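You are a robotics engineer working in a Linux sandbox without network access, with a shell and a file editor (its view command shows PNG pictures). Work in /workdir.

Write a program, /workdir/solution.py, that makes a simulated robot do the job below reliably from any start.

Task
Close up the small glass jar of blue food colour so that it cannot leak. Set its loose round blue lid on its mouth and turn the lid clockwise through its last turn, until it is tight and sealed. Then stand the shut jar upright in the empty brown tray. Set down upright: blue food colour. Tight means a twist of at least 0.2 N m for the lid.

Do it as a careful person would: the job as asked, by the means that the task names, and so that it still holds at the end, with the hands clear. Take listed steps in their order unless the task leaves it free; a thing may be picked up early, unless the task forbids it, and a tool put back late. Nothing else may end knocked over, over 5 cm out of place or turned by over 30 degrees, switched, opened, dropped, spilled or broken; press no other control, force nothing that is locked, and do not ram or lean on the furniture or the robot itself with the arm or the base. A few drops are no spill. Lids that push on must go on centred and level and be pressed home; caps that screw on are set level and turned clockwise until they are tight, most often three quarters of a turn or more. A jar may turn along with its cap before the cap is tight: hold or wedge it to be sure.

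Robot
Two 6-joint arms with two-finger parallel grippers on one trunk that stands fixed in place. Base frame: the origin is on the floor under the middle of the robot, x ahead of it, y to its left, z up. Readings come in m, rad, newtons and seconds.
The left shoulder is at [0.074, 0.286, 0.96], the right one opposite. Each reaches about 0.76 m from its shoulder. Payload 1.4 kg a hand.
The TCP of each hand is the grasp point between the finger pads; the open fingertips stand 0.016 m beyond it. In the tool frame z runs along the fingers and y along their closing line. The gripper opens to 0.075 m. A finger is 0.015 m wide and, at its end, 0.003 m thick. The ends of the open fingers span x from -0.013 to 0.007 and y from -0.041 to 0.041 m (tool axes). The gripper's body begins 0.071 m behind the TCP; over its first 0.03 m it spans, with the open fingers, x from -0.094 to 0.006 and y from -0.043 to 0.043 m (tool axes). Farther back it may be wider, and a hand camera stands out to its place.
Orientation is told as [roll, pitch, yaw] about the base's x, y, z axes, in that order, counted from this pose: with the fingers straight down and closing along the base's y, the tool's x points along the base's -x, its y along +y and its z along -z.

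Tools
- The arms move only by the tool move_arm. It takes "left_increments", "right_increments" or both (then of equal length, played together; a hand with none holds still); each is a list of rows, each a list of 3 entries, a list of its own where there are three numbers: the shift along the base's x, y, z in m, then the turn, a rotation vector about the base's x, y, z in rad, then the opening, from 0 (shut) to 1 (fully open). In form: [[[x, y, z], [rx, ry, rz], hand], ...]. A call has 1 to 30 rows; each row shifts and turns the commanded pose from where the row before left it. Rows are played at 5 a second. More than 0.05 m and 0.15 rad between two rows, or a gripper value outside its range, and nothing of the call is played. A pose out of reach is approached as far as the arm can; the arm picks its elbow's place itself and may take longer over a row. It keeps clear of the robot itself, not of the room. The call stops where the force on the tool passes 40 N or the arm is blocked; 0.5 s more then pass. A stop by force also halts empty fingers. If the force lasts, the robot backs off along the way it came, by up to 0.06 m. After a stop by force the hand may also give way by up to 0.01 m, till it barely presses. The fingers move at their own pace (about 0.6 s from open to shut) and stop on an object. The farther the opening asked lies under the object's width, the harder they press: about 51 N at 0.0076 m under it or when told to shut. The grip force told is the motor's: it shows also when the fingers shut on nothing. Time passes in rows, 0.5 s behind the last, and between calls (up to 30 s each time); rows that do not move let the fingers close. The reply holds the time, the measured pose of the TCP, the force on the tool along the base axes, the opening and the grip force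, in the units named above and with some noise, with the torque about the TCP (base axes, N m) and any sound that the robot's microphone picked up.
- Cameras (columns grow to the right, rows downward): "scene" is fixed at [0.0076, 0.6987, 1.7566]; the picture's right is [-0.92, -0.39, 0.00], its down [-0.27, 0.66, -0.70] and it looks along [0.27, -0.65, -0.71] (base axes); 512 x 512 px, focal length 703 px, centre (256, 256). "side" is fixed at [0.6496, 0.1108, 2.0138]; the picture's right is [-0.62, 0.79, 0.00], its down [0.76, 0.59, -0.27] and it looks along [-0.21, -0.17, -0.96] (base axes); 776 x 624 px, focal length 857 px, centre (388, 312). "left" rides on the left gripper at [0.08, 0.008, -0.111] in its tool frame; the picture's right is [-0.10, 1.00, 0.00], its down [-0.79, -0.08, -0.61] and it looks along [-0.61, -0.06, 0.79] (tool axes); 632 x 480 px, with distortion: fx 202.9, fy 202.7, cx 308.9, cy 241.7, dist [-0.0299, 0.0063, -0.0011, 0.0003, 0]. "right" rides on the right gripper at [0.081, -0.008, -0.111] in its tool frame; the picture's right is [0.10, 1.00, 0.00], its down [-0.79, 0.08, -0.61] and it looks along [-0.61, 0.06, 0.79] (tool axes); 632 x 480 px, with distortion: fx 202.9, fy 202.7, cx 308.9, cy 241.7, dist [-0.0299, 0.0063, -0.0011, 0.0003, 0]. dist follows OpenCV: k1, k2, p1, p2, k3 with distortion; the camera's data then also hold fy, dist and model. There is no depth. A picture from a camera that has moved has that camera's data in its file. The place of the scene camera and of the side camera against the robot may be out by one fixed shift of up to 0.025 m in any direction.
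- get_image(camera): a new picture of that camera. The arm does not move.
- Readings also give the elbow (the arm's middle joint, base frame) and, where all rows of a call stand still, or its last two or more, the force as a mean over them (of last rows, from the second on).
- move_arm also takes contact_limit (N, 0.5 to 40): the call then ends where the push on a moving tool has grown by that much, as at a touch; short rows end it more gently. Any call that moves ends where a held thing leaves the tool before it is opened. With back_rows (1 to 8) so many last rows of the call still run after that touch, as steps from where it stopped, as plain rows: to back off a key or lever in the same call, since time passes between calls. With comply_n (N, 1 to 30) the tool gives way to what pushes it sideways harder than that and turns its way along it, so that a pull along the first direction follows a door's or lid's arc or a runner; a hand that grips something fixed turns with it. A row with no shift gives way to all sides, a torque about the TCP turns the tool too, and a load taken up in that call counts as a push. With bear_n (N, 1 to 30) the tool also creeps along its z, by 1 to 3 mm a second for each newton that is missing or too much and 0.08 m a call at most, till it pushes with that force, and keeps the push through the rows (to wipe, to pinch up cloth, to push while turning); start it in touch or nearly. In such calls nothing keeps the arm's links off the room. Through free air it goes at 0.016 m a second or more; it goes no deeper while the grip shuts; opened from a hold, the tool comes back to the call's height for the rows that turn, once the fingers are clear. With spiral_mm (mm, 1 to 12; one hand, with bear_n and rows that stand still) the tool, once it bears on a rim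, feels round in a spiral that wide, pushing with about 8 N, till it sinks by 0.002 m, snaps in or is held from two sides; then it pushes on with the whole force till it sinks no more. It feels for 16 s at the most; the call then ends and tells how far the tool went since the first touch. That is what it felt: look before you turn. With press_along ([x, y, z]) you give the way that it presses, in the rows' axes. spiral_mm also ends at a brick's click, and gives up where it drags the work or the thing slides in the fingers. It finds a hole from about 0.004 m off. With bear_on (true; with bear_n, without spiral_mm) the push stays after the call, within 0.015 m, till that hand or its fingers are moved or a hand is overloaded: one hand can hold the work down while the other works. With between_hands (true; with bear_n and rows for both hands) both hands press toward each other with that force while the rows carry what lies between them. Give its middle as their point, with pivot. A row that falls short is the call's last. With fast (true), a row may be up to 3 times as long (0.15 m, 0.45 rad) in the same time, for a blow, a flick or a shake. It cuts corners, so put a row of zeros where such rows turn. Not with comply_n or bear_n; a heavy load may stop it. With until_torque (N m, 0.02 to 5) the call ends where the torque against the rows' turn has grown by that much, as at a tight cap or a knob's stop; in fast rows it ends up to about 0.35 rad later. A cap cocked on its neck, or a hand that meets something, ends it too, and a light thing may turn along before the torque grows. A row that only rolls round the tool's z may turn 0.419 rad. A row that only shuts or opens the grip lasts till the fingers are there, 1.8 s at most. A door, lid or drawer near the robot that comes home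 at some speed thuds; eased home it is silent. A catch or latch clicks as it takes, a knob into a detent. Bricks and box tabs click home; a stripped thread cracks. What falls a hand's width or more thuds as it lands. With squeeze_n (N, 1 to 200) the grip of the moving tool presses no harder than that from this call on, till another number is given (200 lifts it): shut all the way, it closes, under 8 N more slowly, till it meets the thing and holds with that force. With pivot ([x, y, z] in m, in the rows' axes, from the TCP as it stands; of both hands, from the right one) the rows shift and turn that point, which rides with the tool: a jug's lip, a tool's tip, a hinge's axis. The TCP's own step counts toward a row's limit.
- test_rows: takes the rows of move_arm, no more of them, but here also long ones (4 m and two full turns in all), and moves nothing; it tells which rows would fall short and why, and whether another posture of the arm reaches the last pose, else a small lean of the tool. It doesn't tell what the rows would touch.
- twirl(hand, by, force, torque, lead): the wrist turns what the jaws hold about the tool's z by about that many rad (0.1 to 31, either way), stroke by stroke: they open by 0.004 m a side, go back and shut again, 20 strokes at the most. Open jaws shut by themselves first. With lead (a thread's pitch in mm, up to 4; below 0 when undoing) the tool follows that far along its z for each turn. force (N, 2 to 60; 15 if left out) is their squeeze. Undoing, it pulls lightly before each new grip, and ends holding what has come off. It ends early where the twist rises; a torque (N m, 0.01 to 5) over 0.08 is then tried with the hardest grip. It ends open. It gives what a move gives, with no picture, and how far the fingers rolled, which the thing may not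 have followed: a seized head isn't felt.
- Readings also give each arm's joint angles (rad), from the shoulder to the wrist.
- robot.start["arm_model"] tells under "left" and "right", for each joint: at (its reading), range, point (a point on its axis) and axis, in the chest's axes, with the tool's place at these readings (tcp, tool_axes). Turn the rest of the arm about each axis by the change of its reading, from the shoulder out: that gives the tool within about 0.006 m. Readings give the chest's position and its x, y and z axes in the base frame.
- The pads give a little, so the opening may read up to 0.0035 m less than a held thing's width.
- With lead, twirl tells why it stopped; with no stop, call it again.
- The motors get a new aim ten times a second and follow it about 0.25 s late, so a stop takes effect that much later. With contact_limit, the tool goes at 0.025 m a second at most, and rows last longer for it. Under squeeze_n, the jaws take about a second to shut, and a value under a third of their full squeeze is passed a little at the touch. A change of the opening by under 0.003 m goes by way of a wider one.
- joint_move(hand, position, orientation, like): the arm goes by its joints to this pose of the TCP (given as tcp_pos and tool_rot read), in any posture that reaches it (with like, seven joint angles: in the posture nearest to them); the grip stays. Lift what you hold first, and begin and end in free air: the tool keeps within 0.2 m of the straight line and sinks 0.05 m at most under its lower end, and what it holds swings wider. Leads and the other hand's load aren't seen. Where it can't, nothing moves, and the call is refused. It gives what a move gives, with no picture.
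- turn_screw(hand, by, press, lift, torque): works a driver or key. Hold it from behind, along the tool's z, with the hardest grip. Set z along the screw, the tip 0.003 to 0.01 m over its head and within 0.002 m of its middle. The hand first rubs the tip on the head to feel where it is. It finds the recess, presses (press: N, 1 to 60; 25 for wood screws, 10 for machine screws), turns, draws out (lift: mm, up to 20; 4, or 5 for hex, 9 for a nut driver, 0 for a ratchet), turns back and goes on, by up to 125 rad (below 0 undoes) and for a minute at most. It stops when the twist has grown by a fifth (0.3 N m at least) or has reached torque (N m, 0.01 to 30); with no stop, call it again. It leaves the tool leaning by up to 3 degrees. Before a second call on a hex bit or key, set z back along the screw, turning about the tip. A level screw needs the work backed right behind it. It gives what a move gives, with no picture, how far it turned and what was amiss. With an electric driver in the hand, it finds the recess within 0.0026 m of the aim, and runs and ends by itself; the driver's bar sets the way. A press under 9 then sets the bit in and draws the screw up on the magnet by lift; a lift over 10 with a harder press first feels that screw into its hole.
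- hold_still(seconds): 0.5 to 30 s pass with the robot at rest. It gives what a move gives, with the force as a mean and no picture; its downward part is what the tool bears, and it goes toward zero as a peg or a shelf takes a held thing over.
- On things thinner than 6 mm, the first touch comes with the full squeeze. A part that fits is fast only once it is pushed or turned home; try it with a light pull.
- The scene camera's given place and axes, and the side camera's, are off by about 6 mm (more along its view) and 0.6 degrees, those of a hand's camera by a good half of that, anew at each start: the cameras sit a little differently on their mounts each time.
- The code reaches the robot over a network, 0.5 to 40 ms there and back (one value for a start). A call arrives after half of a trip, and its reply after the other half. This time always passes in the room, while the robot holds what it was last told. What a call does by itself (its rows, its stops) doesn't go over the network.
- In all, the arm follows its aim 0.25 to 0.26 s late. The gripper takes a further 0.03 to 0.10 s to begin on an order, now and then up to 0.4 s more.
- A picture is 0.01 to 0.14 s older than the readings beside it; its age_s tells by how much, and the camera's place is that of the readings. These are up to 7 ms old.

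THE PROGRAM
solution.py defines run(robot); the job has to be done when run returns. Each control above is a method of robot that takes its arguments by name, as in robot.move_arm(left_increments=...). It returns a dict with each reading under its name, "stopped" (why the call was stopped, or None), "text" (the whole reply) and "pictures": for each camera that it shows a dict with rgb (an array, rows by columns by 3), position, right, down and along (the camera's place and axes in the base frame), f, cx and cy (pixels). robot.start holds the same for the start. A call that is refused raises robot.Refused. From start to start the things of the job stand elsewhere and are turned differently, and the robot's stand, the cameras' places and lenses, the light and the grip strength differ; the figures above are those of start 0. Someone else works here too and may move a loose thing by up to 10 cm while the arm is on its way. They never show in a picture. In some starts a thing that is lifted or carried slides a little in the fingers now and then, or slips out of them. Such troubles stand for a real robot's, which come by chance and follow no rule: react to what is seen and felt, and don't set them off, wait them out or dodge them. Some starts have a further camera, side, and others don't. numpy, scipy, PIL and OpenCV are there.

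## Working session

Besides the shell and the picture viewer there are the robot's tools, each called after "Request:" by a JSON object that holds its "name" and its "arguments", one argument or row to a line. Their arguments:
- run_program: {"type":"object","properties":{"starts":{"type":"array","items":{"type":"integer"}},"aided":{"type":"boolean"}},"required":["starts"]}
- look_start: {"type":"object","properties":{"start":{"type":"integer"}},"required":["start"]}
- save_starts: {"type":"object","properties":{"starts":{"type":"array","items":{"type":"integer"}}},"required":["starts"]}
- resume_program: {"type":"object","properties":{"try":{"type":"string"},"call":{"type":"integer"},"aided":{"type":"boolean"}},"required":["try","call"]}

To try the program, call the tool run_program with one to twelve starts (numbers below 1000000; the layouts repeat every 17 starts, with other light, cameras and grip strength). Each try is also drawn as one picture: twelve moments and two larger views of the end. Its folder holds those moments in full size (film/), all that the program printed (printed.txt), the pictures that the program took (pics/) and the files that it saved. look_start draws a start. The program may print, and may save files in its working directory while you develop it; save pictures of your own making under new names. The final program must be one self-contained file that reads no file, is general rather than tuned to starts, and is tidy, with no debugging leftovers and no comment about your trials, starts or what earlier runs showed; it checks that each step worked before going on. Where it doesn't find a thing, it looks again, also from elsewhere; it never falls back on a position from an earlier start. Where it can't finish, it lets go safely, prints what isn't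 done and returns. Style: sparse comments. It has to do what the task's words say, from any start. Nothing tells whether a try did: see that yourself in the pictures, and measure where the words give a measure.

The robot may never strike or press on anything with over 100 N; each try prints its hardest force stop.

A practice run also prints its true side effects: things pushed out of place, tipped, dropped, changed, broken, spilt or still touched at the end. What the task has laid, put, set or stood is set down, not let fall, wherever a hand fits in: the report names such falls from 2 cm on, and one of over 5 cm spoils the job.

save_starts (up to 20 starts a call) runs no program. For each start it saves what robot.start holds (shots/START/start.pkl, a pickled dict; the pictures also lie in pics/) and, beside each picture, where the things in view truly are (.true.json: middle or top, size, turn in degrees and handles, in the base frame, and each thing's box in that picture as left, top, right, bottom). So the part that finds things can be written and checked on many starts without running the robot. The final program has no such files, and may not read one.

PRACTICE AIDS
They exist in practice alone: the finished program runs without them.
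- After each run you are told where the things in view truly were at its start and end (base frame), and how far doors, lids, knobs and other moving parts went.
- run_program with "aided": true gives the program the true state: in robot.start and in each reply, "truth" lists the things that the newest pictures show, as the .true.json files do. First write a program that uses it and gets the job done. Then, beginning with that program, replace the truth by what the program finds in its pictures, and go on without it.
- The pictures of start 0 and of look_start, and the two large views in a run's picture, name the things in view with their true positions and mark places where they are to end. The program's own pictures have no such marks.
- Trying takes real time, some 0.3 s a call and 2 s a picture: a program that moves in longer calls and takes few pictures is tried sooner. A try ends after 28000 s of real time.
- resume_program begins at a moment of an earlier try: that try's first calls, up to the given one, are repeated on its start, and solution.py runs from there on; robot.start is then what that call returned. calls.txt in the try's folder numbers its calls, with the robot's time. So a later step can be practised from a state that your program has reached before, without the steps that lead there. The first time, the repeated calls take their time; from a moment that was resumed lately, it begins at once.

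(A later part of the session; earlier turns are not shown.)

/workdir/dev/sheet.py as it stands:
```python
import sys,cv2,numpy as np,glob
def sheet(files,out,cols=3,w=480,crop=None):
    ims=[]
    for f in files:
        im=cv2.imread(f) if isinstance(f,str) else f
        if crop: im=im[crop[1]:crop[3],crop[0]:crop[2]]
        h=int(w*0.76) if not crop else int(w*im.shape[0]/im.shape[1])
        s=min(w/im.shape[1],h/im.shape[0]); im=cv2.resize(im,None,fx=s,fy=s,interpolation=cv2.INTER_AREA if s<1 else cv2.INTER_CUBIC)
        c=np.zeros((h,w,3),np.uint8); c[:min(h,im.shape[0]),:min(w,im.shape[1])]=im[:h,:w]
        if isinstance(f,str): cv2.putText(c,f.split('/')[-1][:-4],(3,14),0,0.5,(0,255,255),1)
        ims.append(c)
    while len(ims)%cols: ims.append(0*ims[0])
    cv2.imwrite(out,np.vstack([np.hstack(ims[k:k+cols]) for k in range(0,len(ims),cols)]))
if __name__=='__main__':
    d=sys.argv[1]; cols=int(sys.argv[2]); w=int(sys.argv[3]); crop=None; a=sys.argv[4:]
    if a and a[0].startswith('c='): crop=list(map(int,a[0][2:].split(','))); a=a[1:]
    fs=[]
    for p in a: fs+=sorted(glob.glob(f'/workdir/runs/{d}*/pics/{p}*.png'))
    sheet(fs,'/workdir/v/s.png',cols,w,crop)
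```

Request:
{"name": "run_program", "arguments": {
  "starts": [2,6,7,8,9,10,11,12],
  "aided": true
}}

```text
start 2: the program ran to its end; ended at 337 s after 339 calls; force stops 0; side effects: none; picture: runs/022_start2/film.png
truly, at the start (base frame, m): blue food colour jar middle [0.588, -0.049, 0.81], turned -137.0 degrees; rack tray top [0.42, 0.143, 0.763], turned -64.0 degrees; spare tray middle [0.42, 0.143, 0.768], turned -64.0 degrees; lid middle [0.658, -0.106, 0.769], turned -45.0 degrees; leaf jelly middle [0.465, 0.465, 0.773]; leaf jelly middle [0.5, 0.45, 0.773]; dessert fork middle [0.334, 0.501, 0.767], turned -43.0 degrees; hair tie crimp middle [0.689, 0.13, 0.762], turned -45.0 degrees; leaf jelly middle [0.536, 0.443, 0.773]; fork tray middle [0.333, 0.517, 0.768], turned -44.0 degrees; leaf jelly middle [0.569, 0.428, 0.773]
truly, at the end (base frame, m): blue food colour jar middle [0.422, 0.143, 0.813], turned -112.0 degrees; rack tray top [0.42, 0.143, 0.763], turned -64.0 degrees; lid middle [0.422, 0.143, 0.857], turned 28.0 degrees; dessert fork middle [0.334, 0.501, 0.767], turned -43.0 degrees; leaf jelly middle [0.465, 0.465, 0.773]; fork tray middle [0.333, 0.517, 0.768], turned -44.0 degrees; spare tray middle [0.42, 0.143, 0.768], turned -64.0 degrees; leaf jelly middle [0.5, 0.45, 0.773]; dessert fork middle [0.333, 0.534, 0.767], turned 137.0 degrees; leaf jelly middle [0.536, 0.443, 0.773]; leaf jelly middle [0.481, 0.513, 0.773]; leaf jelly middle [0.51, 0.491, 0.773]; leaf jelly middle [0.569, 0.428, 0.773]; leaf jelly middle [0.545, 0.486, 0.773]; leaf jelly middle [0.603, 0.419, 0.773]; leaf jelly middle [0.582, 0.469, 0.773]
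DONE 336.8 339 turned 272 J [422 143 813] y-112 t0 L [422 143 857] y28 t0

start 6: the program ran to its end; ended at 342 s after 347 calls; force stops 0; side effects: none; picture: runs/022_start6/film.png
truly, at the start (base frame, m): blue food colour jar middle [0.532, -0.077, 0.81], turned -25.0 degrees; rack tray top [0.288, 0.164, 0.763], turned 35.0 degrees; spare tray middle [0.288, 0.164, 0.768], turned 35.0 degrees; lid middle [0.658, -0.177, 0.769], turned -45.0 degrees; dessert fork middle [0.334, 0.43, 0.767], turned -43.0 degrees; leaf jelly middle [0.465, 0.395, 0.773]; fork tray middle [0.333, 0.446, 0.768], turned -44.0 degrees; leaf jelly middle [0.5, 0.379, 0.773]
truly, at the end (base frame, m): blue food colour jar middle [0.291, 0.168, 0.813], turned 11.0 degrees; rack tray top [0.289, 0.164, 0.763], turned 35.0 degrees; lid middle [0.291, 0.168, 0.857], turned 95.0 degrees; dessert fork middle [0.334, 0.43, 0.767], turned -43.0 degrees; fork tray middle [0.333, 0.446, 0.768], turned -44.0 degrees; dessert fork middle [0.333, 0.463, 0.767], turned 137.0 degrees; leaf jelly middle [0.465, 0.395, 0.773]; spare tray middle [0.289, 0.164, 0.768], turned 35.0 degrees; leaf jelly middle [0.5, 0.379, 0.773]; leaf jelly middle [0.481, 0.443, 0.773]; leaf jelly middle [0.51, 0.421, 0.773]; leaf jelly middle [0.536, 0.372, 0.773]; rose jelly middle [0.371, 0.557, 0.773]; leaf jelly middle [0.545, 0.415, 0.773]; blossom jelly middle [0.503, 0.488, 0.771]; leaf jelly middle [0.569, 0.357, 0.773]
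Looking again, as the jar has slipped in the fingers.
DONE 342.2 347 turned 275 J [291 168 813] y11 t0 L [291 168 857] y95 t0

start 7: the program ran to its end; ended at 320 s after 322 calls; force stops 0; side effects: none; picture: runs/022_start7/film.png
truly, at the start (base frame, m): blue food colour jar middle [0.631, -0.083, 0.81], turned -102.0 degrees; rack tray top [0.301, 0.135, 0.763], turned -38.0 degrees; spare tray middle [0.301, 0.135, 0.768], turned -38.0 degrees; lid middle [0.552, -0.141, 0.769], turned -45.0 degrees; hair tie middle [0.599, 0.111, 0.762]; tall cup middle [0.563, 0.293, 0.783], turned 156.0 degrees; leaf jelly middle [0.394, 0.414, 0.773]; leaf jelly middle [0.463, 0.393, 0.773]; leaf jelly middle [0.43, 0.408, 0.773]; leaf jelly middle [0.359, 0.43, 0.773]; leaf jelly middle [0.497, 0.384, 0.773]; cup lid middle [0.582, 0.352, 0.785], turned 156.0 degrees; leaf jelly middle [0.404, 0.456, 0.773]; hair tie middle [0.665, 0.073, 0.762]; leaf jelly middle [0.475, 0.433, 0.773]; leaf jelly middle [0.439, 0.451, 0.773]
truly, at the end (base frame, m): blue food colour jar middle [0.441, -0.094, 0.81], turned -116.0 degrees; rack tray top [0.301, 0.135, 0.763], turned -38.0 degrees; lid middle [0.441, -0.094, 0.857], turned -56.0 degrees; leaf jelly middle [0.359, 0.43, 0.773]; leaf jelly middle [0.394, 0.414, 0.773]; leaf jelly middle [0.43, 0.408, 0.773]; leaf jelly middle [0.404, 0.456, 0.773]; leaf jelly middle [0.463, 0.393, 0.773]; leaf jelly middle [0.375, 0.478, 0.773]; leaf jelly middle [0.439, 0.451, 0.773]; dessert fork middle [0.228, 0.465, 0.767], turned -43.0 degrees; leaf jelly middle [0.497, 0.384, 0.773]; leaf jelly middle [0.475, 0.433, 0.773]; fork tray middle [0.227, 0.482, 0.768], turned -44.0 degrees; spare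 tray middle [0.301, 0.135, 0.768], turned -38.0 degrees; dessert fork middle [0.227, 0.498, 0.767], turned 137.0 degrees
Looking again, as the jar is not where it was.
Looking again, as the lid is not on the jar.
Looking again, as the jar is not where it was.
Looking again, as the jar is not where it was.
Looking again, as the jar is not where it was.
Looking again, as the lid is not on the jar.
Looking again, as the jar is not where it was.
FAILED Trouble('the jar is not where it was')

start 8: the program ran to its end; ended at 325 s after 317 calls; force stops 0; side effects: none; picture: runs/022_start8/film.png
truly, at the start (base frame, m): blue food colour jar middle [0.566, 0.013, 0.81], turned -123.0 degrees; rack tray top [0.368, 0.149, 0.763], turned 31.0 degrees; spare tray middle [0.368, 0.149, 0.768], turned 31.0 degrees; lid middle [0.587, -0.106, 0.769], turned -45.0 degrees; leaf jelly middle [0.429, 0.45, 0.773]; leaf jelly middle [0.394, 0.466, 0.773]; hair tie crimp middle [0.618, 0.13, 0.762], turned -45.0 degrees; leaf jelly middle [0.465, 0.443, 0.773]; tall cup middle [0.598, 0.329, 0.783], turned 156.0 degrees; leaf jelly middle [0.498, 0.428, 0.773]; hair tie middle [0.634, 0.147, 0.762]; dessert fork middle [0.263, 0.501, 0.767], turned -43.0 degrees; leaf jelly middle [0.532, 0.419, 0.773]; leaf jelly middle [0.44, 0.492, 0.773]; fork tray middle [0.262, 0.517, 0.768], turned -44.0 degrees
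truly, at the end (base frame, m): blue food colour jar middle [0.368, 0.153, 0.813], turned -104.0 degrees; rack tray top [0.368, 0.149, 0.763], turned 31.0 degrees; lid middle [0.368, 0.153, 0.857], turned 75.0 degrees; leaf jelly middle [0.394, 0.466, 0.773]; leaf jelly middle [0.429, 0.45, 0.773]; leaf jelly middle [0.465, 0.443, 0.773]; dessert fork middle [0.263, 0.501, 0.767], turned -43.0 degrees; leaf jelly middle [0.44, 0.492, 0.773]; leaf jelly middle [0.498, 0.428, 0.773]; spare tray middle [0.368, 0.149, 0.768], turned 31.0 degrees; leaf jelly middle [0.41, 0.513, 0.773]; fork tray middle [0.262, 0.517, 0.768], turned -44.0 degrees; leaf jelly middle [0.474, 0.486, 0.773]; dessert fork middle [0.262, 0.534, 0.767], turned 137.0 degrees; leaf jelly middle [0.532, 0.419, 0.773]; leaf jelly middle [0.511, 0.469, 0.773]
Looking again, as the jar has slipped in the fingers.
DONE 324.4 317 turned 271 J [368 153 813] y-104 t0 L [368 153 857] y75 t0

start 9: the program ran to its end; ended at 316 s after 299 calls; force stops 0; side effects: none; picture: runs/022_start9/film.png
truly, at the start (base frame, m): blue food colour jar middle [0.448, -0.031, 0.81], turned 155.0 degrees; rack tray top [0.2, 0.227, 0.763], turned 40.0 degrees; spare tray middle [0.2, 0.227, 0.768], turned 40.0 degrees; lid middle [0.552, -0.141, 0.769], turned -45.0 degrees; leaf jelly middle [0.394, 0.414, 0.773]; leaf jelly middle [0.359, 0.43, 0.773]; tall cup middle [0.563, 0.293, 0.783], turned 156.0 degrees; leaf jelly middle [0.43, 0.408, 0.773]; leaf jelly middle [0.463, 0.393, 0.773]; leaf jelly middle [0.497, 0.384, 0.773]; hair tie middle [0.599, 0.111, 0.762]; leaf jelly middle [0.404, 0.456, 0.773]; dessert fork middle [0.228, 0.465, 0.767], turned -43.0 degrees; leaf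 jelly middle [0.439, 0.451, 0.773]; leaf jelly middle [0.475, 0.433, 0.773]; leaf jelly middle [0.375, 0.478, 0.773]
truly, at the end (base frame, m): blue food colour jar middle [0.24, 0.226, 0.813], turned -117.0 degrees; rack tray top [0.2, 0.227, 0.763], turned 40.0 degrees; lid middle [0.24, 0.226, 0.857], turned 149.0 degrees; leaf jelly middle [0.359, 0.43, 0.773]; leaf jelly middle [0.394, 0.414, 0.773]; leaf jelly middle [0.43, 0.408, 0.773]; leaf jelly middle [0.404, 0.456, 0.773]; leaf jelly middle [0.463, 0.393, 0.773]; leaf jelly middle [0.375, 0.478, 0.773]; leaf jelly middle [0.439, 0.451, 0.773]; dessert fork middle [0.228, 0.465, 0.767], turned -43.0 degrees; spare tray middle [0.2, 0.227, 0.768], turned 40.0 degrees; leaf jelly middle [0.497, 0.384, 0.773]; leaf jelly middle [0.475, 0.433, 0.773]; fork tray middle [0.227, 0.482, 0.768], turned -44.0 degrees; dessert fork middle [0.227, 0.498, 0.767], turned 137.0 degrees
DONE 315.4 299 turned 273 J [240 226 813] y-117 t0 L [240 226 857] y149 t0

start 10: the program ran to its end; ended at 292 s after 306 calls; force stops 0; side effects: none; picture: runs/022_start10/film.png
truly, at the start (base frame, m): blue food colour jar middle [0.521, -0.053, 0.81], turned 115.0 degrees; rack tray top [0.383, 0.204, 0.763], turned -35.0 degrees; spare tray middle [0.383, 0.204, 0.768], turned -35.0 degrees
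truly, at the end (base frame, m): blue food colour jar middle [0.386, 0.211, 0.813], turned 145.0 degrees; rack tray top [0.383, 0.204, 0.763], turned -35.0 degrees; lid middle [0.386, 0.211, 0.857], turned 86.0 degrees; spare tray middle [0.383, 0.204, 0.768], turned -35.0 degrees; dessert fork middle [0.334, 0.501, 0.767], turned -43.0 degrees; fork tray middle [0.333, 0.517, 0.768], turned -44.0 degrees; leaf jelly middle [0.465, 0.465, 0.773]; dessert fork middle [0.333, 0.534, 0.767], turned 137.0 degrees; leaf jelly middle [0.5, 0.45, 0.773]; leaf jelly middle [0.536, 0.443, 0.773]; leaf jelly middle [0.481, 0.513, 0.773]; leaf jelly middle [0.51, 0.491, 0.773]; leaf jelly middle [0.569, 0.428, 0.773]; leaf jelly middle [0.545, 0.486, 0.773]; leaf jelly middle [0.603, 0.419, 0.773]; blossom jelly middle [0.503, 0.558, 0.771]
DONE 291.2 306 turned 273 J [386 211 813] y145 t0 L [386 211 857] y86 t0

start 11: the program ran to its end; ended at 318 s after 316 calls; force stops 0; side effects: none; picture: runs/022_start11/film.png
truly, at the start (base frame, m): blue food colour jar middle [0.553, -0.056, 0.81], turned 92.0 degrees; rack tray top [0.296, 0.173, 0.763], turned 27.0 degrees; spare tray middle [0.296, 0.173, 0.768], turned 27.0 degrees; lid middle [0.658, -0.177, 0.769], turned -45.0 degrees; dessert fork middle [0.334, 0.43, 0.767], turned -43.0 degrees; leaf jelly middle [0.465, 0.395, 0.773]; fork tray middle [0.333, 0.446, 0.768], turned -44.0 degrees; leaf jelly middle [0.5, 0.379, 0.773]
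truly, at the end (base frame, m): blue food colour jar middle [0.298, 0.176, 0.813], turned 136.0 degrees; rack tray top [0.296, 0.173, 0.763], turned 27.0 degrees; lid middle [0.298, 0.176, 0.857], turned 102.0 degrees; dessert fork middle [0.334, 0.43, 0.767], turned -43.0 degrees; fork tray middle [0.333, 0.446, 0.768], turned -44.0 degrees; dessert fork middle [0.333, 0.463, 0.767], turned 137.0 degrees; leaf jelly middle [0.465, 0.395, 0.773]; spare tray middle [0.296, 0.173, 0.768], turned 27.0 degrees; leaf jelly middle [0.5, 0.379, 0.773]; leaf jelly middle [0.481, 0.443, 0.773]; leaf jelly middle [0.51, 0.421, 0.773]; leaf jelly middle [0.536, 0.373, 0.773]; rose jelly middle [0.371, 0.558, 0.773]; leaf jelly middle [0.545, 0.416, 0.773]; blossom jelly middle [0.503, 0.488, 0.771]; leaf jelly middle [0.569, 0.357, 0.773]
DONE 318.0 316 turned 273 J [298 176 813] y136 t0 L [298 176 857] y102 t0

start 12: the program ran to its end; ended at 360 s after 366 calls; force stops 0; side effects: rack tray was pushed out of place; picture: runs/022_start12/film.png
truly, at the start (base frame, m): blue food colour jar middle [0.514, -0.232, 0.81], turned 141.0 degrees; rack tray top [0.358, 0.159, 0.763], turned 39.0 degrees; spare tray middle [0.358, 0.159, 0.768], turned 39.0 degrees; lid middle [0.587, -0.177, 0.769], turned -45.0 degrees; hair tie crimp middle [0.618, 0.06, 0.762], turned -45.0 degrees; hair tie middle [0.634, 0.076, 0.762]; leaf jelly middle [0.429, 0.379, 0.773]; leaf jelly middle [0.394, 0.395, 0.773]; tall cup middle [0.598, 0.258, 0.783], turned 156.0 degrees; leaf jelly middle [0.465, 0.373, 0.773]; leaf jelly middle [0.498, 0.357, 0.773]; dessert fork middle [0.263, 0.43, 0.767], turned -43.0 degrees
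truly, at the end (base frame, m): blue food colour jar middle [0.338, 0.222, 0.813], turned -163.0 degrees; rack tray top [0.333, 0.217, 0.763], turned 33.0 degrees; lid middle [0.338, 0.222, 0.857], turned 108.0 degrees; leaf jelly middle [0.394, 0.395, 0.773]; leaf jelly middle [0.429, 0.379, 0.773]; spare tray middle [0.333, 0.217, 0.768], turned 33.0 degrees; leaf jelly middle [0.41, 0.443, 0.773]; dessert fork middle [0.257, 0.446, 0.767], turned -40.0 degrees; leaf jelly middle [0.465, 0.373, 0.773]; leaf jelly middle [0.44, 0.421, 0.773]; fork tray middle [0.255, 0.463, 0.768], turned -41.0 degrees; leaf jelly middle [0.474, 0.416, 0.773]; leaf jelly middle [0.498, 0.357, 0.773]; dessert fork middle [0.254, 0.479, 0.767], turned 140.0 degrees; blossom jelly middle [0.432, 0.488, 0.771]; leaf jelly middle [0.511, 0.398, 0.773]
Looking again, as the jar has slipped in the fingers.
DONE 359.4 366 turned 272 J [338 222 813] y-163 t0 L [338 222 857] y108 t0
```

```bash
cd /workdir; python3 dev/s.py 022; echo; cut -c1-210 runs/022_start12/notes.txt | tail -50
```

```text
022_start2 worth {'jar': 0.21, 'lid': 0.45} err 5.0 sight 0.72 tilt 2 
   seating (0.64 r+66/51 r+26/51 [586 -46 860.] 0.12) P P capping (0 None None) shift jar (0.73 r+26/48 r+32/48 [504 -25 760.] 0.01) capping (0.82 r+80/84 l-56/36) [turned=271.63 twist=0.67] shift jar (0.90 r+32/48 r+51/48 [416 144 763.] 0.03) 
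   >> DONE 336.8 339 turned 272 J [422 143 813] y-112 t0 L [422 143 857] y28 t0
022_start6 worth {'jar': 0.0, 'lid': 0.43} err 4.0 sight 0.67 tilt 2 
   seating (0.94 r+11/36 r+25/36 [533 -79 860.] 0.12) P capping (0 None None) shift jar (0.82 r+25/48 r+27/48 [485 -82 760.] 0.01) capping (0.84 r+75/84 l-62/36) [turned=275.01 twist=0.72] shift jar (0.90 r+27/48 r+64/48 [288 162 763.] 0.03) SLIDE#262[ -6.  -4. -35.] 
   >> Looking again, as the jar has slipped in the fingers.
   aside place=[487 -85 760.] shift jar (0.90 r+27/48 r+64/48 [288 162 763.] 0.03) 
   >> DONE 342.2 347 turned 275 J [291 168 813] y11 t0 L [291 168 857] y95 t0
022_start7 worth {'jar': -0.07, 'lid': 0.47} err 7.1 sight 0.78 tilt 4 
   seating (0.94 r+18/36 r+21/36 [634 -80 860.] 0.12) P capping (0 None None) shift jar (0.29 r+21/48 r+29/48 [434 -94 760.] 0.01) capping (0.45 r+76/79 l-66/36) 
   >> Looking again, as the jar is not where it was.
   capping (0.44 r+77/79 l-66/36) 
   >> Looking again, as the lid is not on the jar.
   capping (0.38 r+76/79 l-64/36) 
   >> Looking again, as the jar is not where it was.
   capping (0.38 r+76/79 l-64/36) 
   >> Looking again, as the jar is not where it was.
   capping (0.38 r+76/79 l-64/36) 
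   >> Looking again, as the jar is not where it was.
   capping (0.38 r+76/79 l-64/36) 
   >> Looking again, as the lid is not on the jar.
   capping (0.02 r+64/79 l-62/36) shift jar (0.45 r+28/48 r+29/48 [434 -94 760.] 0.01) capping (0.44 r+76/79 l-66/36) 
   >> Looking again, as the jar is not where it was.
   
   >> FAILED Trouble('the jar is not where it was')
022_start8 worth {'jar': 0.11, 'lid': 0.45} err 5.0 sight 0.63 tilt 4 
   seating (0.94 r+20/36 r+32/36 [566 10 860.] 0.12) P capping (0 None None) shift jar (0.85 r+32/48 r+30/48 [468 -62 760.] 0.01) SLIDE#101[  1.   1. -22.] 
   >> Looking again, as the jar has slipped in the fingers.
   SLIDE#107[6. 5. 1.] aside place=[484 -51 760.] capping (0.82 r+66/84 l-60/28) [turned=271.10 twist=0.66] shift jar (0.90 r+30/48 r+55/48 [368 146 763.] 0.03) SLIDE#277[ 5.  3. -2.] 
   >> DONE 324.4 317 turned 271 J [368 153 813] y-104 t0 L [368 153 857] y75 t0
022_start9 worth {'jar': 0.1, 'lid': 0.5} err 1.4 sight 0.65 tilt 2 
   seating (1.00 r+18/30 r+35/30 [448 -32 860.] 0.12) P capping (0 None None) shift jar (0.74 r+35/48 r+25/48 [ 451 -116 760.] 0.01) capping (0.82 r+73/84 l-66/44) [turned=273.28 twist=0.77] shift jar (0.82 r+25/48 r+119/48 [236 219 763.] 0.03) 
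   >> DONE 315.4 299 turned 273 J [240 226 813] y-117 t0 L [240 226 857] y149 t0
022_start10 worth {'jar': 0.16, 'lid': 0.45} err 9.4 sight 0.67 tilt 3 
   seating (0.82 r+17/42 r+28/42 [521 -59 860.] 0.12) P P P capping (0.78 r+76/84 l-58/36) [turned=272.91 twist=0.64] shift jar (0.90 r+28/48 r+57/48 [384 200 763.] 0.03) 
   >> DONE 291.2 306 turned 273 J [386 211 813] y145 t0 L [386 211 857] y86 t0
022_start11 worth {'jar': 0.24, 'lid': 0.42} err 5.7 sight 0.64 tilt 4 
   seating (1.00 r+12/30 r+27/30 [556 -53 860.] 0.12) P capping (0 None None) shift jar (0.33 r+27/48 r+31/48 [471 -57 760.] 0.01) capping (0.40 r+78/79 l-61/28) [turned=273.45 twist=0.64] shift jar (0.90 r+29/48 r+64/48 [296 176 763.] 0.03) 
   >> DONE 318.0 316 turned 273 J [298 176 813] y136 t0 L [298 176 857] y102 t0
022_start12 worth {'jar': 0.01, 'lid': 0.41} err 4.1 sight 0.40 tilt 8 
   seating (0.76 r+1/16 r+8/16 [ 518 -233 860.] 0.12) P capping (0 None None) shift jar (0.30 r+8/48 r+28/48 [ 429 -102 760.] 0.01) capping (0.45 r+76/79 l-66/36) [turned=272.04 twist=0.90] shift jar (0.90 r+28/48 r+57/48 [358 160 763.] 0.03) SLIDE#278[ 3.  4. 11.] 
   >> Looking again, as the jar has slipped in the fingers.
   SLIDE#284[ -4. -10. -42.] aside place=[350 98 763.] shift jar (0.90 r+53/48 r+62/48 [332 218 763.] 0.03) 
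   >> DONE 359.4 366 turned 272 J [338 222 813] y-163 t0 L [338 222 857] y108 t0

128 #121 confirm jar foot=[440. -95. 760.] worth=0.20 n=3 | J [437 -96 810] y162 t0 L [437 -96 857] y-18 t0
132 #123 capping c=(0.45 r+76/79 l-66/36) | J [437 -96 810] y162 t0 L [437 -96 857] y-18 t0
137 #130 confirm jar foot=[440. -96. 760.] worth=0.25 n=3 | J [437 -96 810] y162 t0 L [437 -96 857] y-18 t0
143 #138 confirm jar foot=[440. -95. 760.] worth=0.19 n=2 | J [437 -96 810] y162 t0 L [437 -96 857] y-18 t0
149 #143 took jar gap=42.30 foot=[442. -96. 760.] | J [442 -97 810] y160 t0 L [442 -97 857] y-19 t0
154 #147 lid_on t=[443.3 -93.9 851.9] ax[ 1.1 -0.1] f1.00 like=1.00 | J [442 -97 810] y160 t0 L [442 -97 858] y-19 t0
154 #149 sweep a=l-34/36 b=l-98/36 | J [442 -97 810] y160 t0 L [442 -97 858] y-19 t0
164 #157 took lid gap=38.20 foot=[444. -92. 847.] | J [443 -97 810] y160 t0 L [443 -97 858] y-19 t0
172 #166 turn turned=62.86 twist=0.10 T=0.12 | J [442 -97 810] y160 t0 L [442 -97 857] y-82 t0
180 #173 took lid gap=38.20 foot=[444. -93. 847.] | J [442 -97 810] y160 t0 L [442 -96 857] y-82 t0
189 #182 turn turned=125.78 twist=0.06 T=0.09 | J [442 -97 810] y160 t0 L [442 -96 856] y-144 t0
197 #190 took lid gap=38.20 foot=[443. -94. 847.] | J [442 -96 810] y160 t0 L [443 -96 856] y-144 t0
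205 #199 turn turned=189.00 twist=0.12 T=0.16 | J [442 -96 810] y160 t0 L [442 -96 855] y153 t0
215 #209 took lid gap=38.20 foot=[443. -94. 848.] | J [443 -96 810] y160 t0 L [443 -96 855] y153 t0
223 #218 turn turned=251.76 twist=0.20 T=0.26 | J [442 -96 810] y160 t0 L [442 -96 855] y90 t0
232 #225 took lid gap=38.20 foot=[444. -93. 847.] | J [442 -96 810] y160 t0 L [443 -96 855] y90 t0
235 #229 turn turned=261.95 twist=0.30 T=0.37 | J [443 -96 810] y160 t0 L [443 -96 855] y80 t0
236 #230 turn turned=265.66 twist=0.40 T=0.40 | J [443 -96 810] y160 t0 L [443 -96 855] y76 t0
237 #231 turn turned=266.58 twist=0.36 T=0.43 | J [443 -96 810] y160 t0 L [443 -96 855] y75 t0
238 #232 turn turned=271.13 twist=0.37 T=0.44 | J [443 -96 810] y160 t0 L [443 -96 855] y71 t0
239 #233 turn turned=272.04 twist=0.90 T=0.99 | J [443 -96 810] y160 t1 L [444 -95 855] y70 t1
254 #248 confirm jar foot=[446. -96. 760.] worth=0.22 n=2 | J [443 -96 810] y160 t0 L [443 -96 854] y71 t0
259 #250 shift jar m=(0.90 r+28/48 r+57/48 [358. 160. 763.] 0.03) | J [443 -96 810] y160 t0 L [443 -96 854] y71 t0
264 #257 confirm jar foot=[445. -96. 760.] worth=0.28 n=2 | J [443 -96 810] y160 t0 L [443 -96 854] y71 t0
268 #262 confirm jar foot=[445. -97. 760.] worth=0.20 n=1 | J [443 -96 810] y160 t0 L [443 -96 854] y71 t0
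274 #267 took jar gap=41.40 foot=[445. -97. 760.] | J [443 -96 810] y160 t0 L [443 -96 855] y71 t0
277 #270 sight t=[445.8 -95.9 791.1] ax[0.4 0.2] f0.59 was=[444. -98. 792.] gap=41.40 | J [441 -97 843] y160 t1 L [442 -97 887] y71 t1
280 #273 sight t=[420.8 -40.4 789.9] ax[0.6 0.5] f0.71 was=[423. -39. 792.] gap=41.40 | J [418 -41 841] y169 t1 L [419 -41 885] y80 t1
280 #275 tray middle=[358. 160. 760.] | J [418 -41 841] y169 t1 L [419 -41 885] y80 t1
283 #278 sight t=[397.   72.  809.4] ax[-1.3  0.3] f0.40 was=[394.  68. 798.] gap=38.40 | J [393  60 812] y-171 t8 L [387  62 856] y99 t8
>> Looking again, as the jar has slipped in the fingers.
287 #284 sight t=[390.4  57.5 756.1] ax[-0.6  3.8] f0.64 was=[394.  68. 798.] gap=38.40 | J [392  60 812] y-171 t8 L [387  62 856] y99 t8
287 #284 aside place=[350.  98. 763.] | J [392  60 812] y-171 t8 L [387  62 856] y99 t8
301 #300 down foot=[353. 103. 760.] | J [355 104 814] y-170 t6 L [350 105 859] y100 t6
308 #310 tray middle=[332. 218. 760.] | J [360 103 813] y-172 t0 L [360 103 857] y99 t0
308 #310 find j foot=[361. 104. 763.] worth=0.33 score=0.69 | J [360 103 813] y-172 t0 L [360 103 857] y99 t0
313 #312 shift jar m=(0.90 r+53/48 r+62/48 [332. 218. 763.] 0.03) | J [360 103 813] y-172 t0 L [360 103 857] y99 t0
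319 #319 confirm jar foot=[362. 104. 763.] worth=0.17 n=2 | J [360 103 813] y-172 t0 L [360 103 857] y99 t0
323 #324 confirm jar foot=[358. 100. 763.] worth=0.25 n=1 | J [360 103 813] y-172 t0 L [360 103 857] y99 t0
329 #329 took jar gap=41.40 foot=[358. 100. 763.] | J [360 103 813] y-172 t0 L [360 103 857] y99 t0
333 #334 sight t=[358.3 101.  792.6] ax[0.6 0.6] f0.69 was=[357.  99. 790.] gap=41.40 | J [360 102 841] y-172 t1 L [360 103 886] y99 t1
337 #337 sight t=[339.8 179.6 794.2] ax[0.3 0.7] f0.70 was=[340. 180. 794.] gap=41.40 | J [342 180 842] y-166 t1 L [342 180 887] y105 t1
339 #340 sight t=[332.3 217.6 792.2] ax[-0.2  0. ] f0.62 was=[332. 217. 793.] gap=41.40 | J [335 216 840] y-163 t0 L [335 216 884] y108 t0
339 #342 tray middle=[330. 224. 760.] | J [335 216 840] y-163 t0 L [335 216 884] y108 t0
346 #350 down foot=[336. 224. 766.] | J [337 222 813] y-163 t1 L [337 221 858] y108 t1
351 #358 confirm jar foot=[341. 223. 763.] worth=0.01 n=3 | J [338 222 813] y-163 t0 L [338 222 857] y108 t0
359 #366 tray middle=[334. 218. 760.] | J [338 222 813] y-163 t0 L [338 222 857] y108 t0
359 #366 find j foot=[339. 223. 763.] worth=0.32 score=0.73 | J [338 222 813] y-163 t0 L [338 222 857] y108 t0
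359 #366 find j foot=[342. 218. 763.] worth=-0.03 score=0.51 | J [338 222 813] y-163 t0 L [338 222 857] y108 t0
>> DONE 359.4 366 turned 272 J [338 222 813] y-163 t0 L [338 222 857] y108 t0
```

```bash
cd /workdir; cut -c1-210 runs/022_start7/notes.txt | tail -70; cat dev/ov.py dev/cl.py
```

```text
138 #135 find j foot=[447. -64. 760.] worth=-0.41 score=0.58 | J [439 -95 810] y-94 t0 L [439 -95 857] y-34 t0
138 #135 find j foot=[443. -92. 760.] worth=0.03 score=0.49 | J [439 -95 810] y-94 t0 L [439 -95 857] y-34 t0
138 #135 lid_on t=[437.8 -89.1 841.4] ax[-2.   5.5] f0.95 like=1.00 | J [439 -95 810] y-94 t0 L [439 -95 857] y-34 t0
138 #135 find l foot=[478. 441. 760.] worth=0.07 score=0.27 | J [439 -95 810] y-94 t0 L [439 -95 857] y-34 t0
138 #135 find l foot=[392. 423. 760.] worth=0.14 score=0.26 | J [439 -95 810] y-94 t0 L [439 -95 857] y-34 t0
143 #137 capping c=(0.44 r+77/79 l-66/36) | J [439 -95 810] y-94 t0 L [439 -95 857] y-34 t0
147 #144 confirm jar foot=[440. -94. 760.] worth=0.06 n=1 | J [439 -95 810] y-94 t0 L [439 -95 857] y-34 t0
155 #151 confirm jar foot=[441. -96. 760.] worth=0.28 n=1 | J [439 -95 810] y-94 t0 L [439 -95 857] y-34 t0
162 #157 took jar gap=37.80 foot=[441. -96. 760.] | J [463 -87 811] y-105 t4 L [466 -87 858] y-45 t4
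167 #161 lid_on t=[432.  -99.4 848.6] ax[ 1.2 -1. ] f0.39 like=0.00 | J [463 -87 811] y-105 t4 L [466 -87 858] y-45 t4
167 #163 lid_on t=[430.4 -96.1 858.4] ax[3.9 2.7] f0.48 like=0.00 | J [463 -87 811] y-105 t4 L [466 -87 858] y-45 t4
>> Looking again, as the lid is not on the jar.
175 #175 tray middle=[298. 136. 760.] | J [460 -87 810] y-105 t0 L [460 -87 857] y-45 t0
175 #175 find j foot=[462. -85. 760.] worth=0.37 score=0.70 | J [460 -87 810] y-105 t0 L [460 -87 857] y-45 t0
175 #175 find j foot=[ 477. -138.  760.] worth=-0.09 score=0.69 | J [460 -87 810] y-105 t0 L [460 -87 857] y-45 t0
175 #175 find j foot=[ 476. -122.  760.] worth=0.02 score=0.57 | J [460 -87 810] y-105 t0 L [460 -87 857] y-45 t0
175 #175 lid_on t=[461.4 -82.9 850.9] ax[0.3 0.2] f0.96 like=1.00 | J [460 -87 810] y-105 t0 L [460 -87 857] y-45 t0
186 #179 capping c=(0.38 r+76/79 l-64/36) | J [460 -87 810] y-105 t0 L [460 -87 857] y-45 t0
193 #186 confirm jar foot=[460. -83. 760.] worth=-0.06 n=1 | J [460 -87 810] y-105 t0 L [460 -87 857] y-45 t0
>> Looking again, as the jar is not where it was.
197 #194 tray middle=[300. 136. 760.] | J [460 -87 810] y-105 t0 L [460 -87 857] y-45 t0
197 #194 find j foot=[465. -57. 760.] worth=-0.40 score=0.61 | J [460 -87 810] y-105 t0 L [460 -87 857] y-45 t0
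197 #194 find j foot=[463. -83. 760.] worth=0.16 score=0.49 | J [460 -87 810] y-105 t0 L [460 -87 857] y-45 t0
197 #194 lid_on t=[459.  -80.3 843.1] ax[-1.8  5. ] f0.97 like=1.00 | J [460 -87 810] y-105 t0 L [460 -87 857] y-45 t0
197 #194 find l foot=[392. 423. 760.] worth=0.06 score=0.30 | J [460 -87 810] y-105 t0 L [460 -87 857] y-45 t0
197 #194 find l foot=[468. 447. 760.] worth=0.01 score=0.27 | J [460 -87 810] y-105 t0 L [460 -87 857] y-45 t0
202 #196 capping c=(0.38 r+76/79 l-64/36) | J [460 -87 810] y-105 t0 L [460 -87 857] y-45 t0
208 #203 confirm jar foot=[460. -83. 760.] worth=-0.01 n=1 | J [460 -87 810] y-105 t0 L [460 -87 857] y-45 t0
>> Looking again, as the jar is not where it was.
212 #211 tray middle=[300. 136. 760.] | J [460 -87 810] y-105 t0 L [460 -87 857] y-45 t0
212 #211 find j foot=[466. -51. 760.] worth=-0.40 score=0.59 | J [460 -87 810] y-105 t0 L [460 -87 857] y-45 t0
212 #211 find j foot=[462. -84. 760.] worth=0.05 score=0.48 | J [460 -87 810] y-105 t0 L [460 -87 857] y-45 t0
212 #211 lid_on t=[459.  -79.5 842.8] ax[-1.9  4.6] f0.97 like=1.00 | J [460 -87 810] y-105 t0 L [460 -87 857] y-45 t0
212 #211 find l foot=[392. 422. 760.] worth=0.03 score=0.30 | J [460 -87 810] y-105 t0 L [460 -87 857] y-45 t0
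212 #211 find l foot=[468. 445. 760.] worth=0.02 score=0.27 | J [460 -87 810] y-105 t0 L [460 -87 857] y-45 t0
217 #213 capping c=(0.38 r+76/79 l-64/36) | J [460 -87 810] y-105 t0 L [460 -87 857] y-45 t0
223 #220 confirm jar foot=[460. -83. 760.] worth=-0.02 n=1 | J [460 -87 810] y-105 t0 L [460 -87 857] y-45 t0
>> Looking again, as the jar is not where it was.
227 #228 tray middle=[300. 136. 760.] | J [460 -87 810] y-105 t0 L [460 -87 857] y-45 t0
227 #228 find j foot=[465. -52. 760.] worth=-0.40 score=0.62 | J [460 -87 810] y-105 t0 L [460 -87 857] y-45 t0
227 #228 find j foot=[462. -83. 760.] worth=0.20 score=0.49 | J [460 -87 810] y-105 t0 L [460 -87 857] y-45 t0
227 #228 lid_on t=[458.7 -80.2 843.8] ax[-1.3  4.3] f0.95 like=1.00 | J [460 -87 810] y-105 t0 L [460 -87 857] y-45 t0
227 #228 find l foot=[392. 423. 760.] worth=0.07 score=0.30 | J [460 -87 810] y-105 t0 L [460 -87 857] y-45 t0
227 #228 find l foot=[474. 442. 760.] worth=0.02 score=0.27 | J [460 -87 810] y-105 t0 L [460 -87 857] y-45 t0
232 #230 capping c=(0.38 r+76/79 l-64/36) | J [460 -87 810] y-105 t0 L [460 -87 857] y-45 t0
238 #237 confirm jar foot=[459. -80. 760.] worth=0.12 n=1 | J [460 -87 810] y-105 t0 L [460 -87 857] y-45 t0
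245 #245 confirm jar foot=[463. -87. 760.] worth=0.24 n=1 | J [460 -87 810] y-105 t0 L [460 -87 857] y-45 t0
251 #250 took jar gap=41.20 foot=[464. -87. 760.] | J [486 -81 811] y-116 t3 L [489 -82 858] y-57 t3
256 #254 lid_on t=[454.8 -87.6 843.8] ax[-0.9  1. ] f0.34 like=0.00 | J [487 -81 811] y-116 t3 L [489 -82 858] y-57 t3
256 #256 lid_on t=[454.4 -92.2 856.1] ax[3.4 1.6] f0.41 like=0.00 | J [487 -81 811] y-116 t3 L [489 -82 858] y-57 t3
>> Looking again, as the lid is not on the jar.
265 #268 tray middle=[298. 136. 760.] | J [484 -80 810] y-116 t0 L [484 -80 857] y-57 t0
265 #268 find j foot=[486. -78. 760.] worth=0.33 score=0.70 | J [484 -80 810] y-116 t0 L [484 -80 857] y-57 t0
265 #268 find j foot=[ 502. -112.  760.] worth=-0.06 score=0.67 | J [484 -80 810] y-116 t0 L [484 -80 857] y-57 t0
265 #268 find j foot=[ 496. -103.  760.] worth=0.03 score=0.39 | J [484 -80 810] y-116 t0 L [484 -80 857] y-57 t0
265 #268 lid_on t=[484.3 -74.6 851.6] ax[ 0.8 -0.7] f0.97 like=1.00 | J [484 -80 810] y-116 t0 L [484 -80 857] y-57 t0
265 #268 find l foot=[ 566. -221.  760.] worth=0.12 score=0.38 | J [484 -80 810] y-116 t0 L [484 -80 857] y-57 t0
276 #272 capping c=(0.02 r+64/79 l-62/36) | J [484 -80 810] y-116 t0 L [484 -80 857] y-57 t0
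276 #272 shift jar m=(0.45 r+28/48 r+29/48 [434. -94. 760.] 0.01) | J [484 -80 810] y-116 t0 L [484 -80 857] y-57 t0
283 #279 confirm jar foot=[486. -78. 760.] worth=0.36 n=1 | J [484 -80 810] y-116 t0 L [484 -80 857] y-57 t0
287 #284 confirm jar foot=[486. -78. 760.] worth=0.26 n=1 | J [484 -80 810] y-116 t0 L [484 -80 857] y-57 t0
293 #289 took jar gap=42.20 foot=[486. -80. 760.] | J [484 -81 810] y-116 t0 L [484 -81 858] y-57 t0
298 #295 sight t=[484.5 -80.1 770.7] ax[0.  0.2] f0.88 was=[486. -80. 769.] gap=42.20 | J [484 -82 820] y-116 t0 L [484 -81 868] y-56 t0
300 #298 sight t=[434.8 -96.8 770.4] ax[-0.  0.] f0.85 was=[434. -97. 771.] gap=42.20 | J [433 -98 821] y-115 t0 L [433 -98 868] y-56 t0
306 #305 down foot=[442. -92. 759.] | J [439 -94 811] y-115 t2 L [438 -95 858] y-56 t2
311 #313 confirm jar foot=[443. -92. 760.] worth=0.20 n=2 | J [441 -94 810] y-116 t0 L [441 -94 857] y-56 t0
316 #315 capping c=(0.44 r+76/79 l-66/36) | J [441 -94 810] y-116 t0 L [441 -94 857] y-56 t0
320 #322 confirm jar foot=[445. -93. 760.] worth=-0.07 n=1 | J [441 -94 810] y-116 t0 L [441 -94 857] y-56 t0
>> Looking again, as the jar is not where it was.
>> FAILED Trouble('the jar is not where it was') 
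import sys,pickle,glob; sys.path.insert(0,'/workdir/dev')
from lib import *
from sheet import sheet
np.set_printoptions(suppress=True,precision=1,linewidth=200)
def revive(d):
    v=View.__new__(View); pic=dict(rgb=d['rgb'],position=d['place'],right=d['axes'][:,0],down=d['axes'][:,1],along=d['axes'][:,2],f=1,cx=0,cy=0)
    v.__init__(pic); vars(v).update(d); v.open_depth=v.open_depth.astype('f4')*(v.place[2]>TABLE+0.015); return v
def logs(run):
    for n,tag,V,k,T in pickle.load(open(glob.glob(f'/workdir/runs/{run}/log.pkl')[0],'rb')): yield n,tag,[revive(d) for d in V],k,T
def crop(v,centre,size,pts=None,S=420):
    c=v.project(centre[None])[0]; r=size*v.focal[0]/v.depth(centre); s=S/(2*r)
    M=np.array([[s,0,S/2-s*c[0]],[0,s,S/2-s*c[1]]]); im=cv2.warpAffine(v.rgb[...,::-1].copy(),M,(S,S),flags=cv2.INTER_CUBIC)
    if pts is not None:
        px=v.project(pts); sh=v.shows(pts,px)
        for p,o in zip(px@M[:,:2].T+M[:,2],sh): cv2.circle(im,(int(p[0]*4),int(p[1]*4)),5,(0,0,255) if o else (0,255,255),-1,cv2.LINE_AA,2)
    return im
def grid(ims,cols,out='/workdir/v/s.png'):
    while len(ims)%cols: ims.append(0*ims[0])
    cv2.imwrite(out,np.vstack([np.hstack(ims[k:k+cols]) for k in range(0,len(ims),cols)]))
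def rect(v,foot,S=4,w=32,z0=-8,z1=122):
    t=(v.place-foot)*[1,1,0]; t/=norm(t); s=np.cross(UP,t)
    a,z=np.meshgrid(np.arange(-w,w,1/S)/1e3,np.arange(z1,z0,-1/S)/1e3)
    P=foot+a[...,None]*s+z[...,None]*UP
    im=sample(v.rgb[...,::-1].copy(),v.project(P),cv2.INTER_CUBIC)
    for r,zz in((21.5,20),(21.5,60),(16.2,85),(16.2,95)):
        for sg in(1,-1): cv2.circle(im,(int((w+sg*r)*S),int((z1-zz)*S)),1,(0,0,255),-1)
    return im
import sys,pickle,glob; sys.path.insert(0,'/workdir/dev')
from lib import *
np.set_printoptions(suppress=True,precision=1,linewidth=220)
C=pickle.load(open(glob.glob(f'/workdir/runs/{sys.argv[1]}/calls.pkl')[0],'rb')); h=sys.argv[2]
for n,name,r,T in C[int(sys.argv[3])-1:int(sys.argv[4])]:
    if h+'_tcp_pos' in r:
        R=Rotation.from_euler('xyz',r[h+'_tool_rot']).as_matrix()@DOWN
        print(n,name[:4],'%.0f'%r['time_s'],(np.array(r[h+'_tcp_pos'])*1e3).round(),'hd %.1f tl %.1f'%(np.degrees(heading_of(R)),np.degrees(np.arccos(-R[2,2]))),'q',np.degrees(r[h+'_joint angles'])[[0,1,3,4,5,6]].round(),'gap %.1f'%(r[h+'_finger_gap']*1e3),'F',np.round(r[h+'_ft_force']),*[k[0]+str((np.array(T[k]['centre'])*1e3).round().astype(int))+'y%d t%d'%(T[k]['yaw'],T[k]['tilt']) for k in sys.argv[5:] if T[k]])
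```

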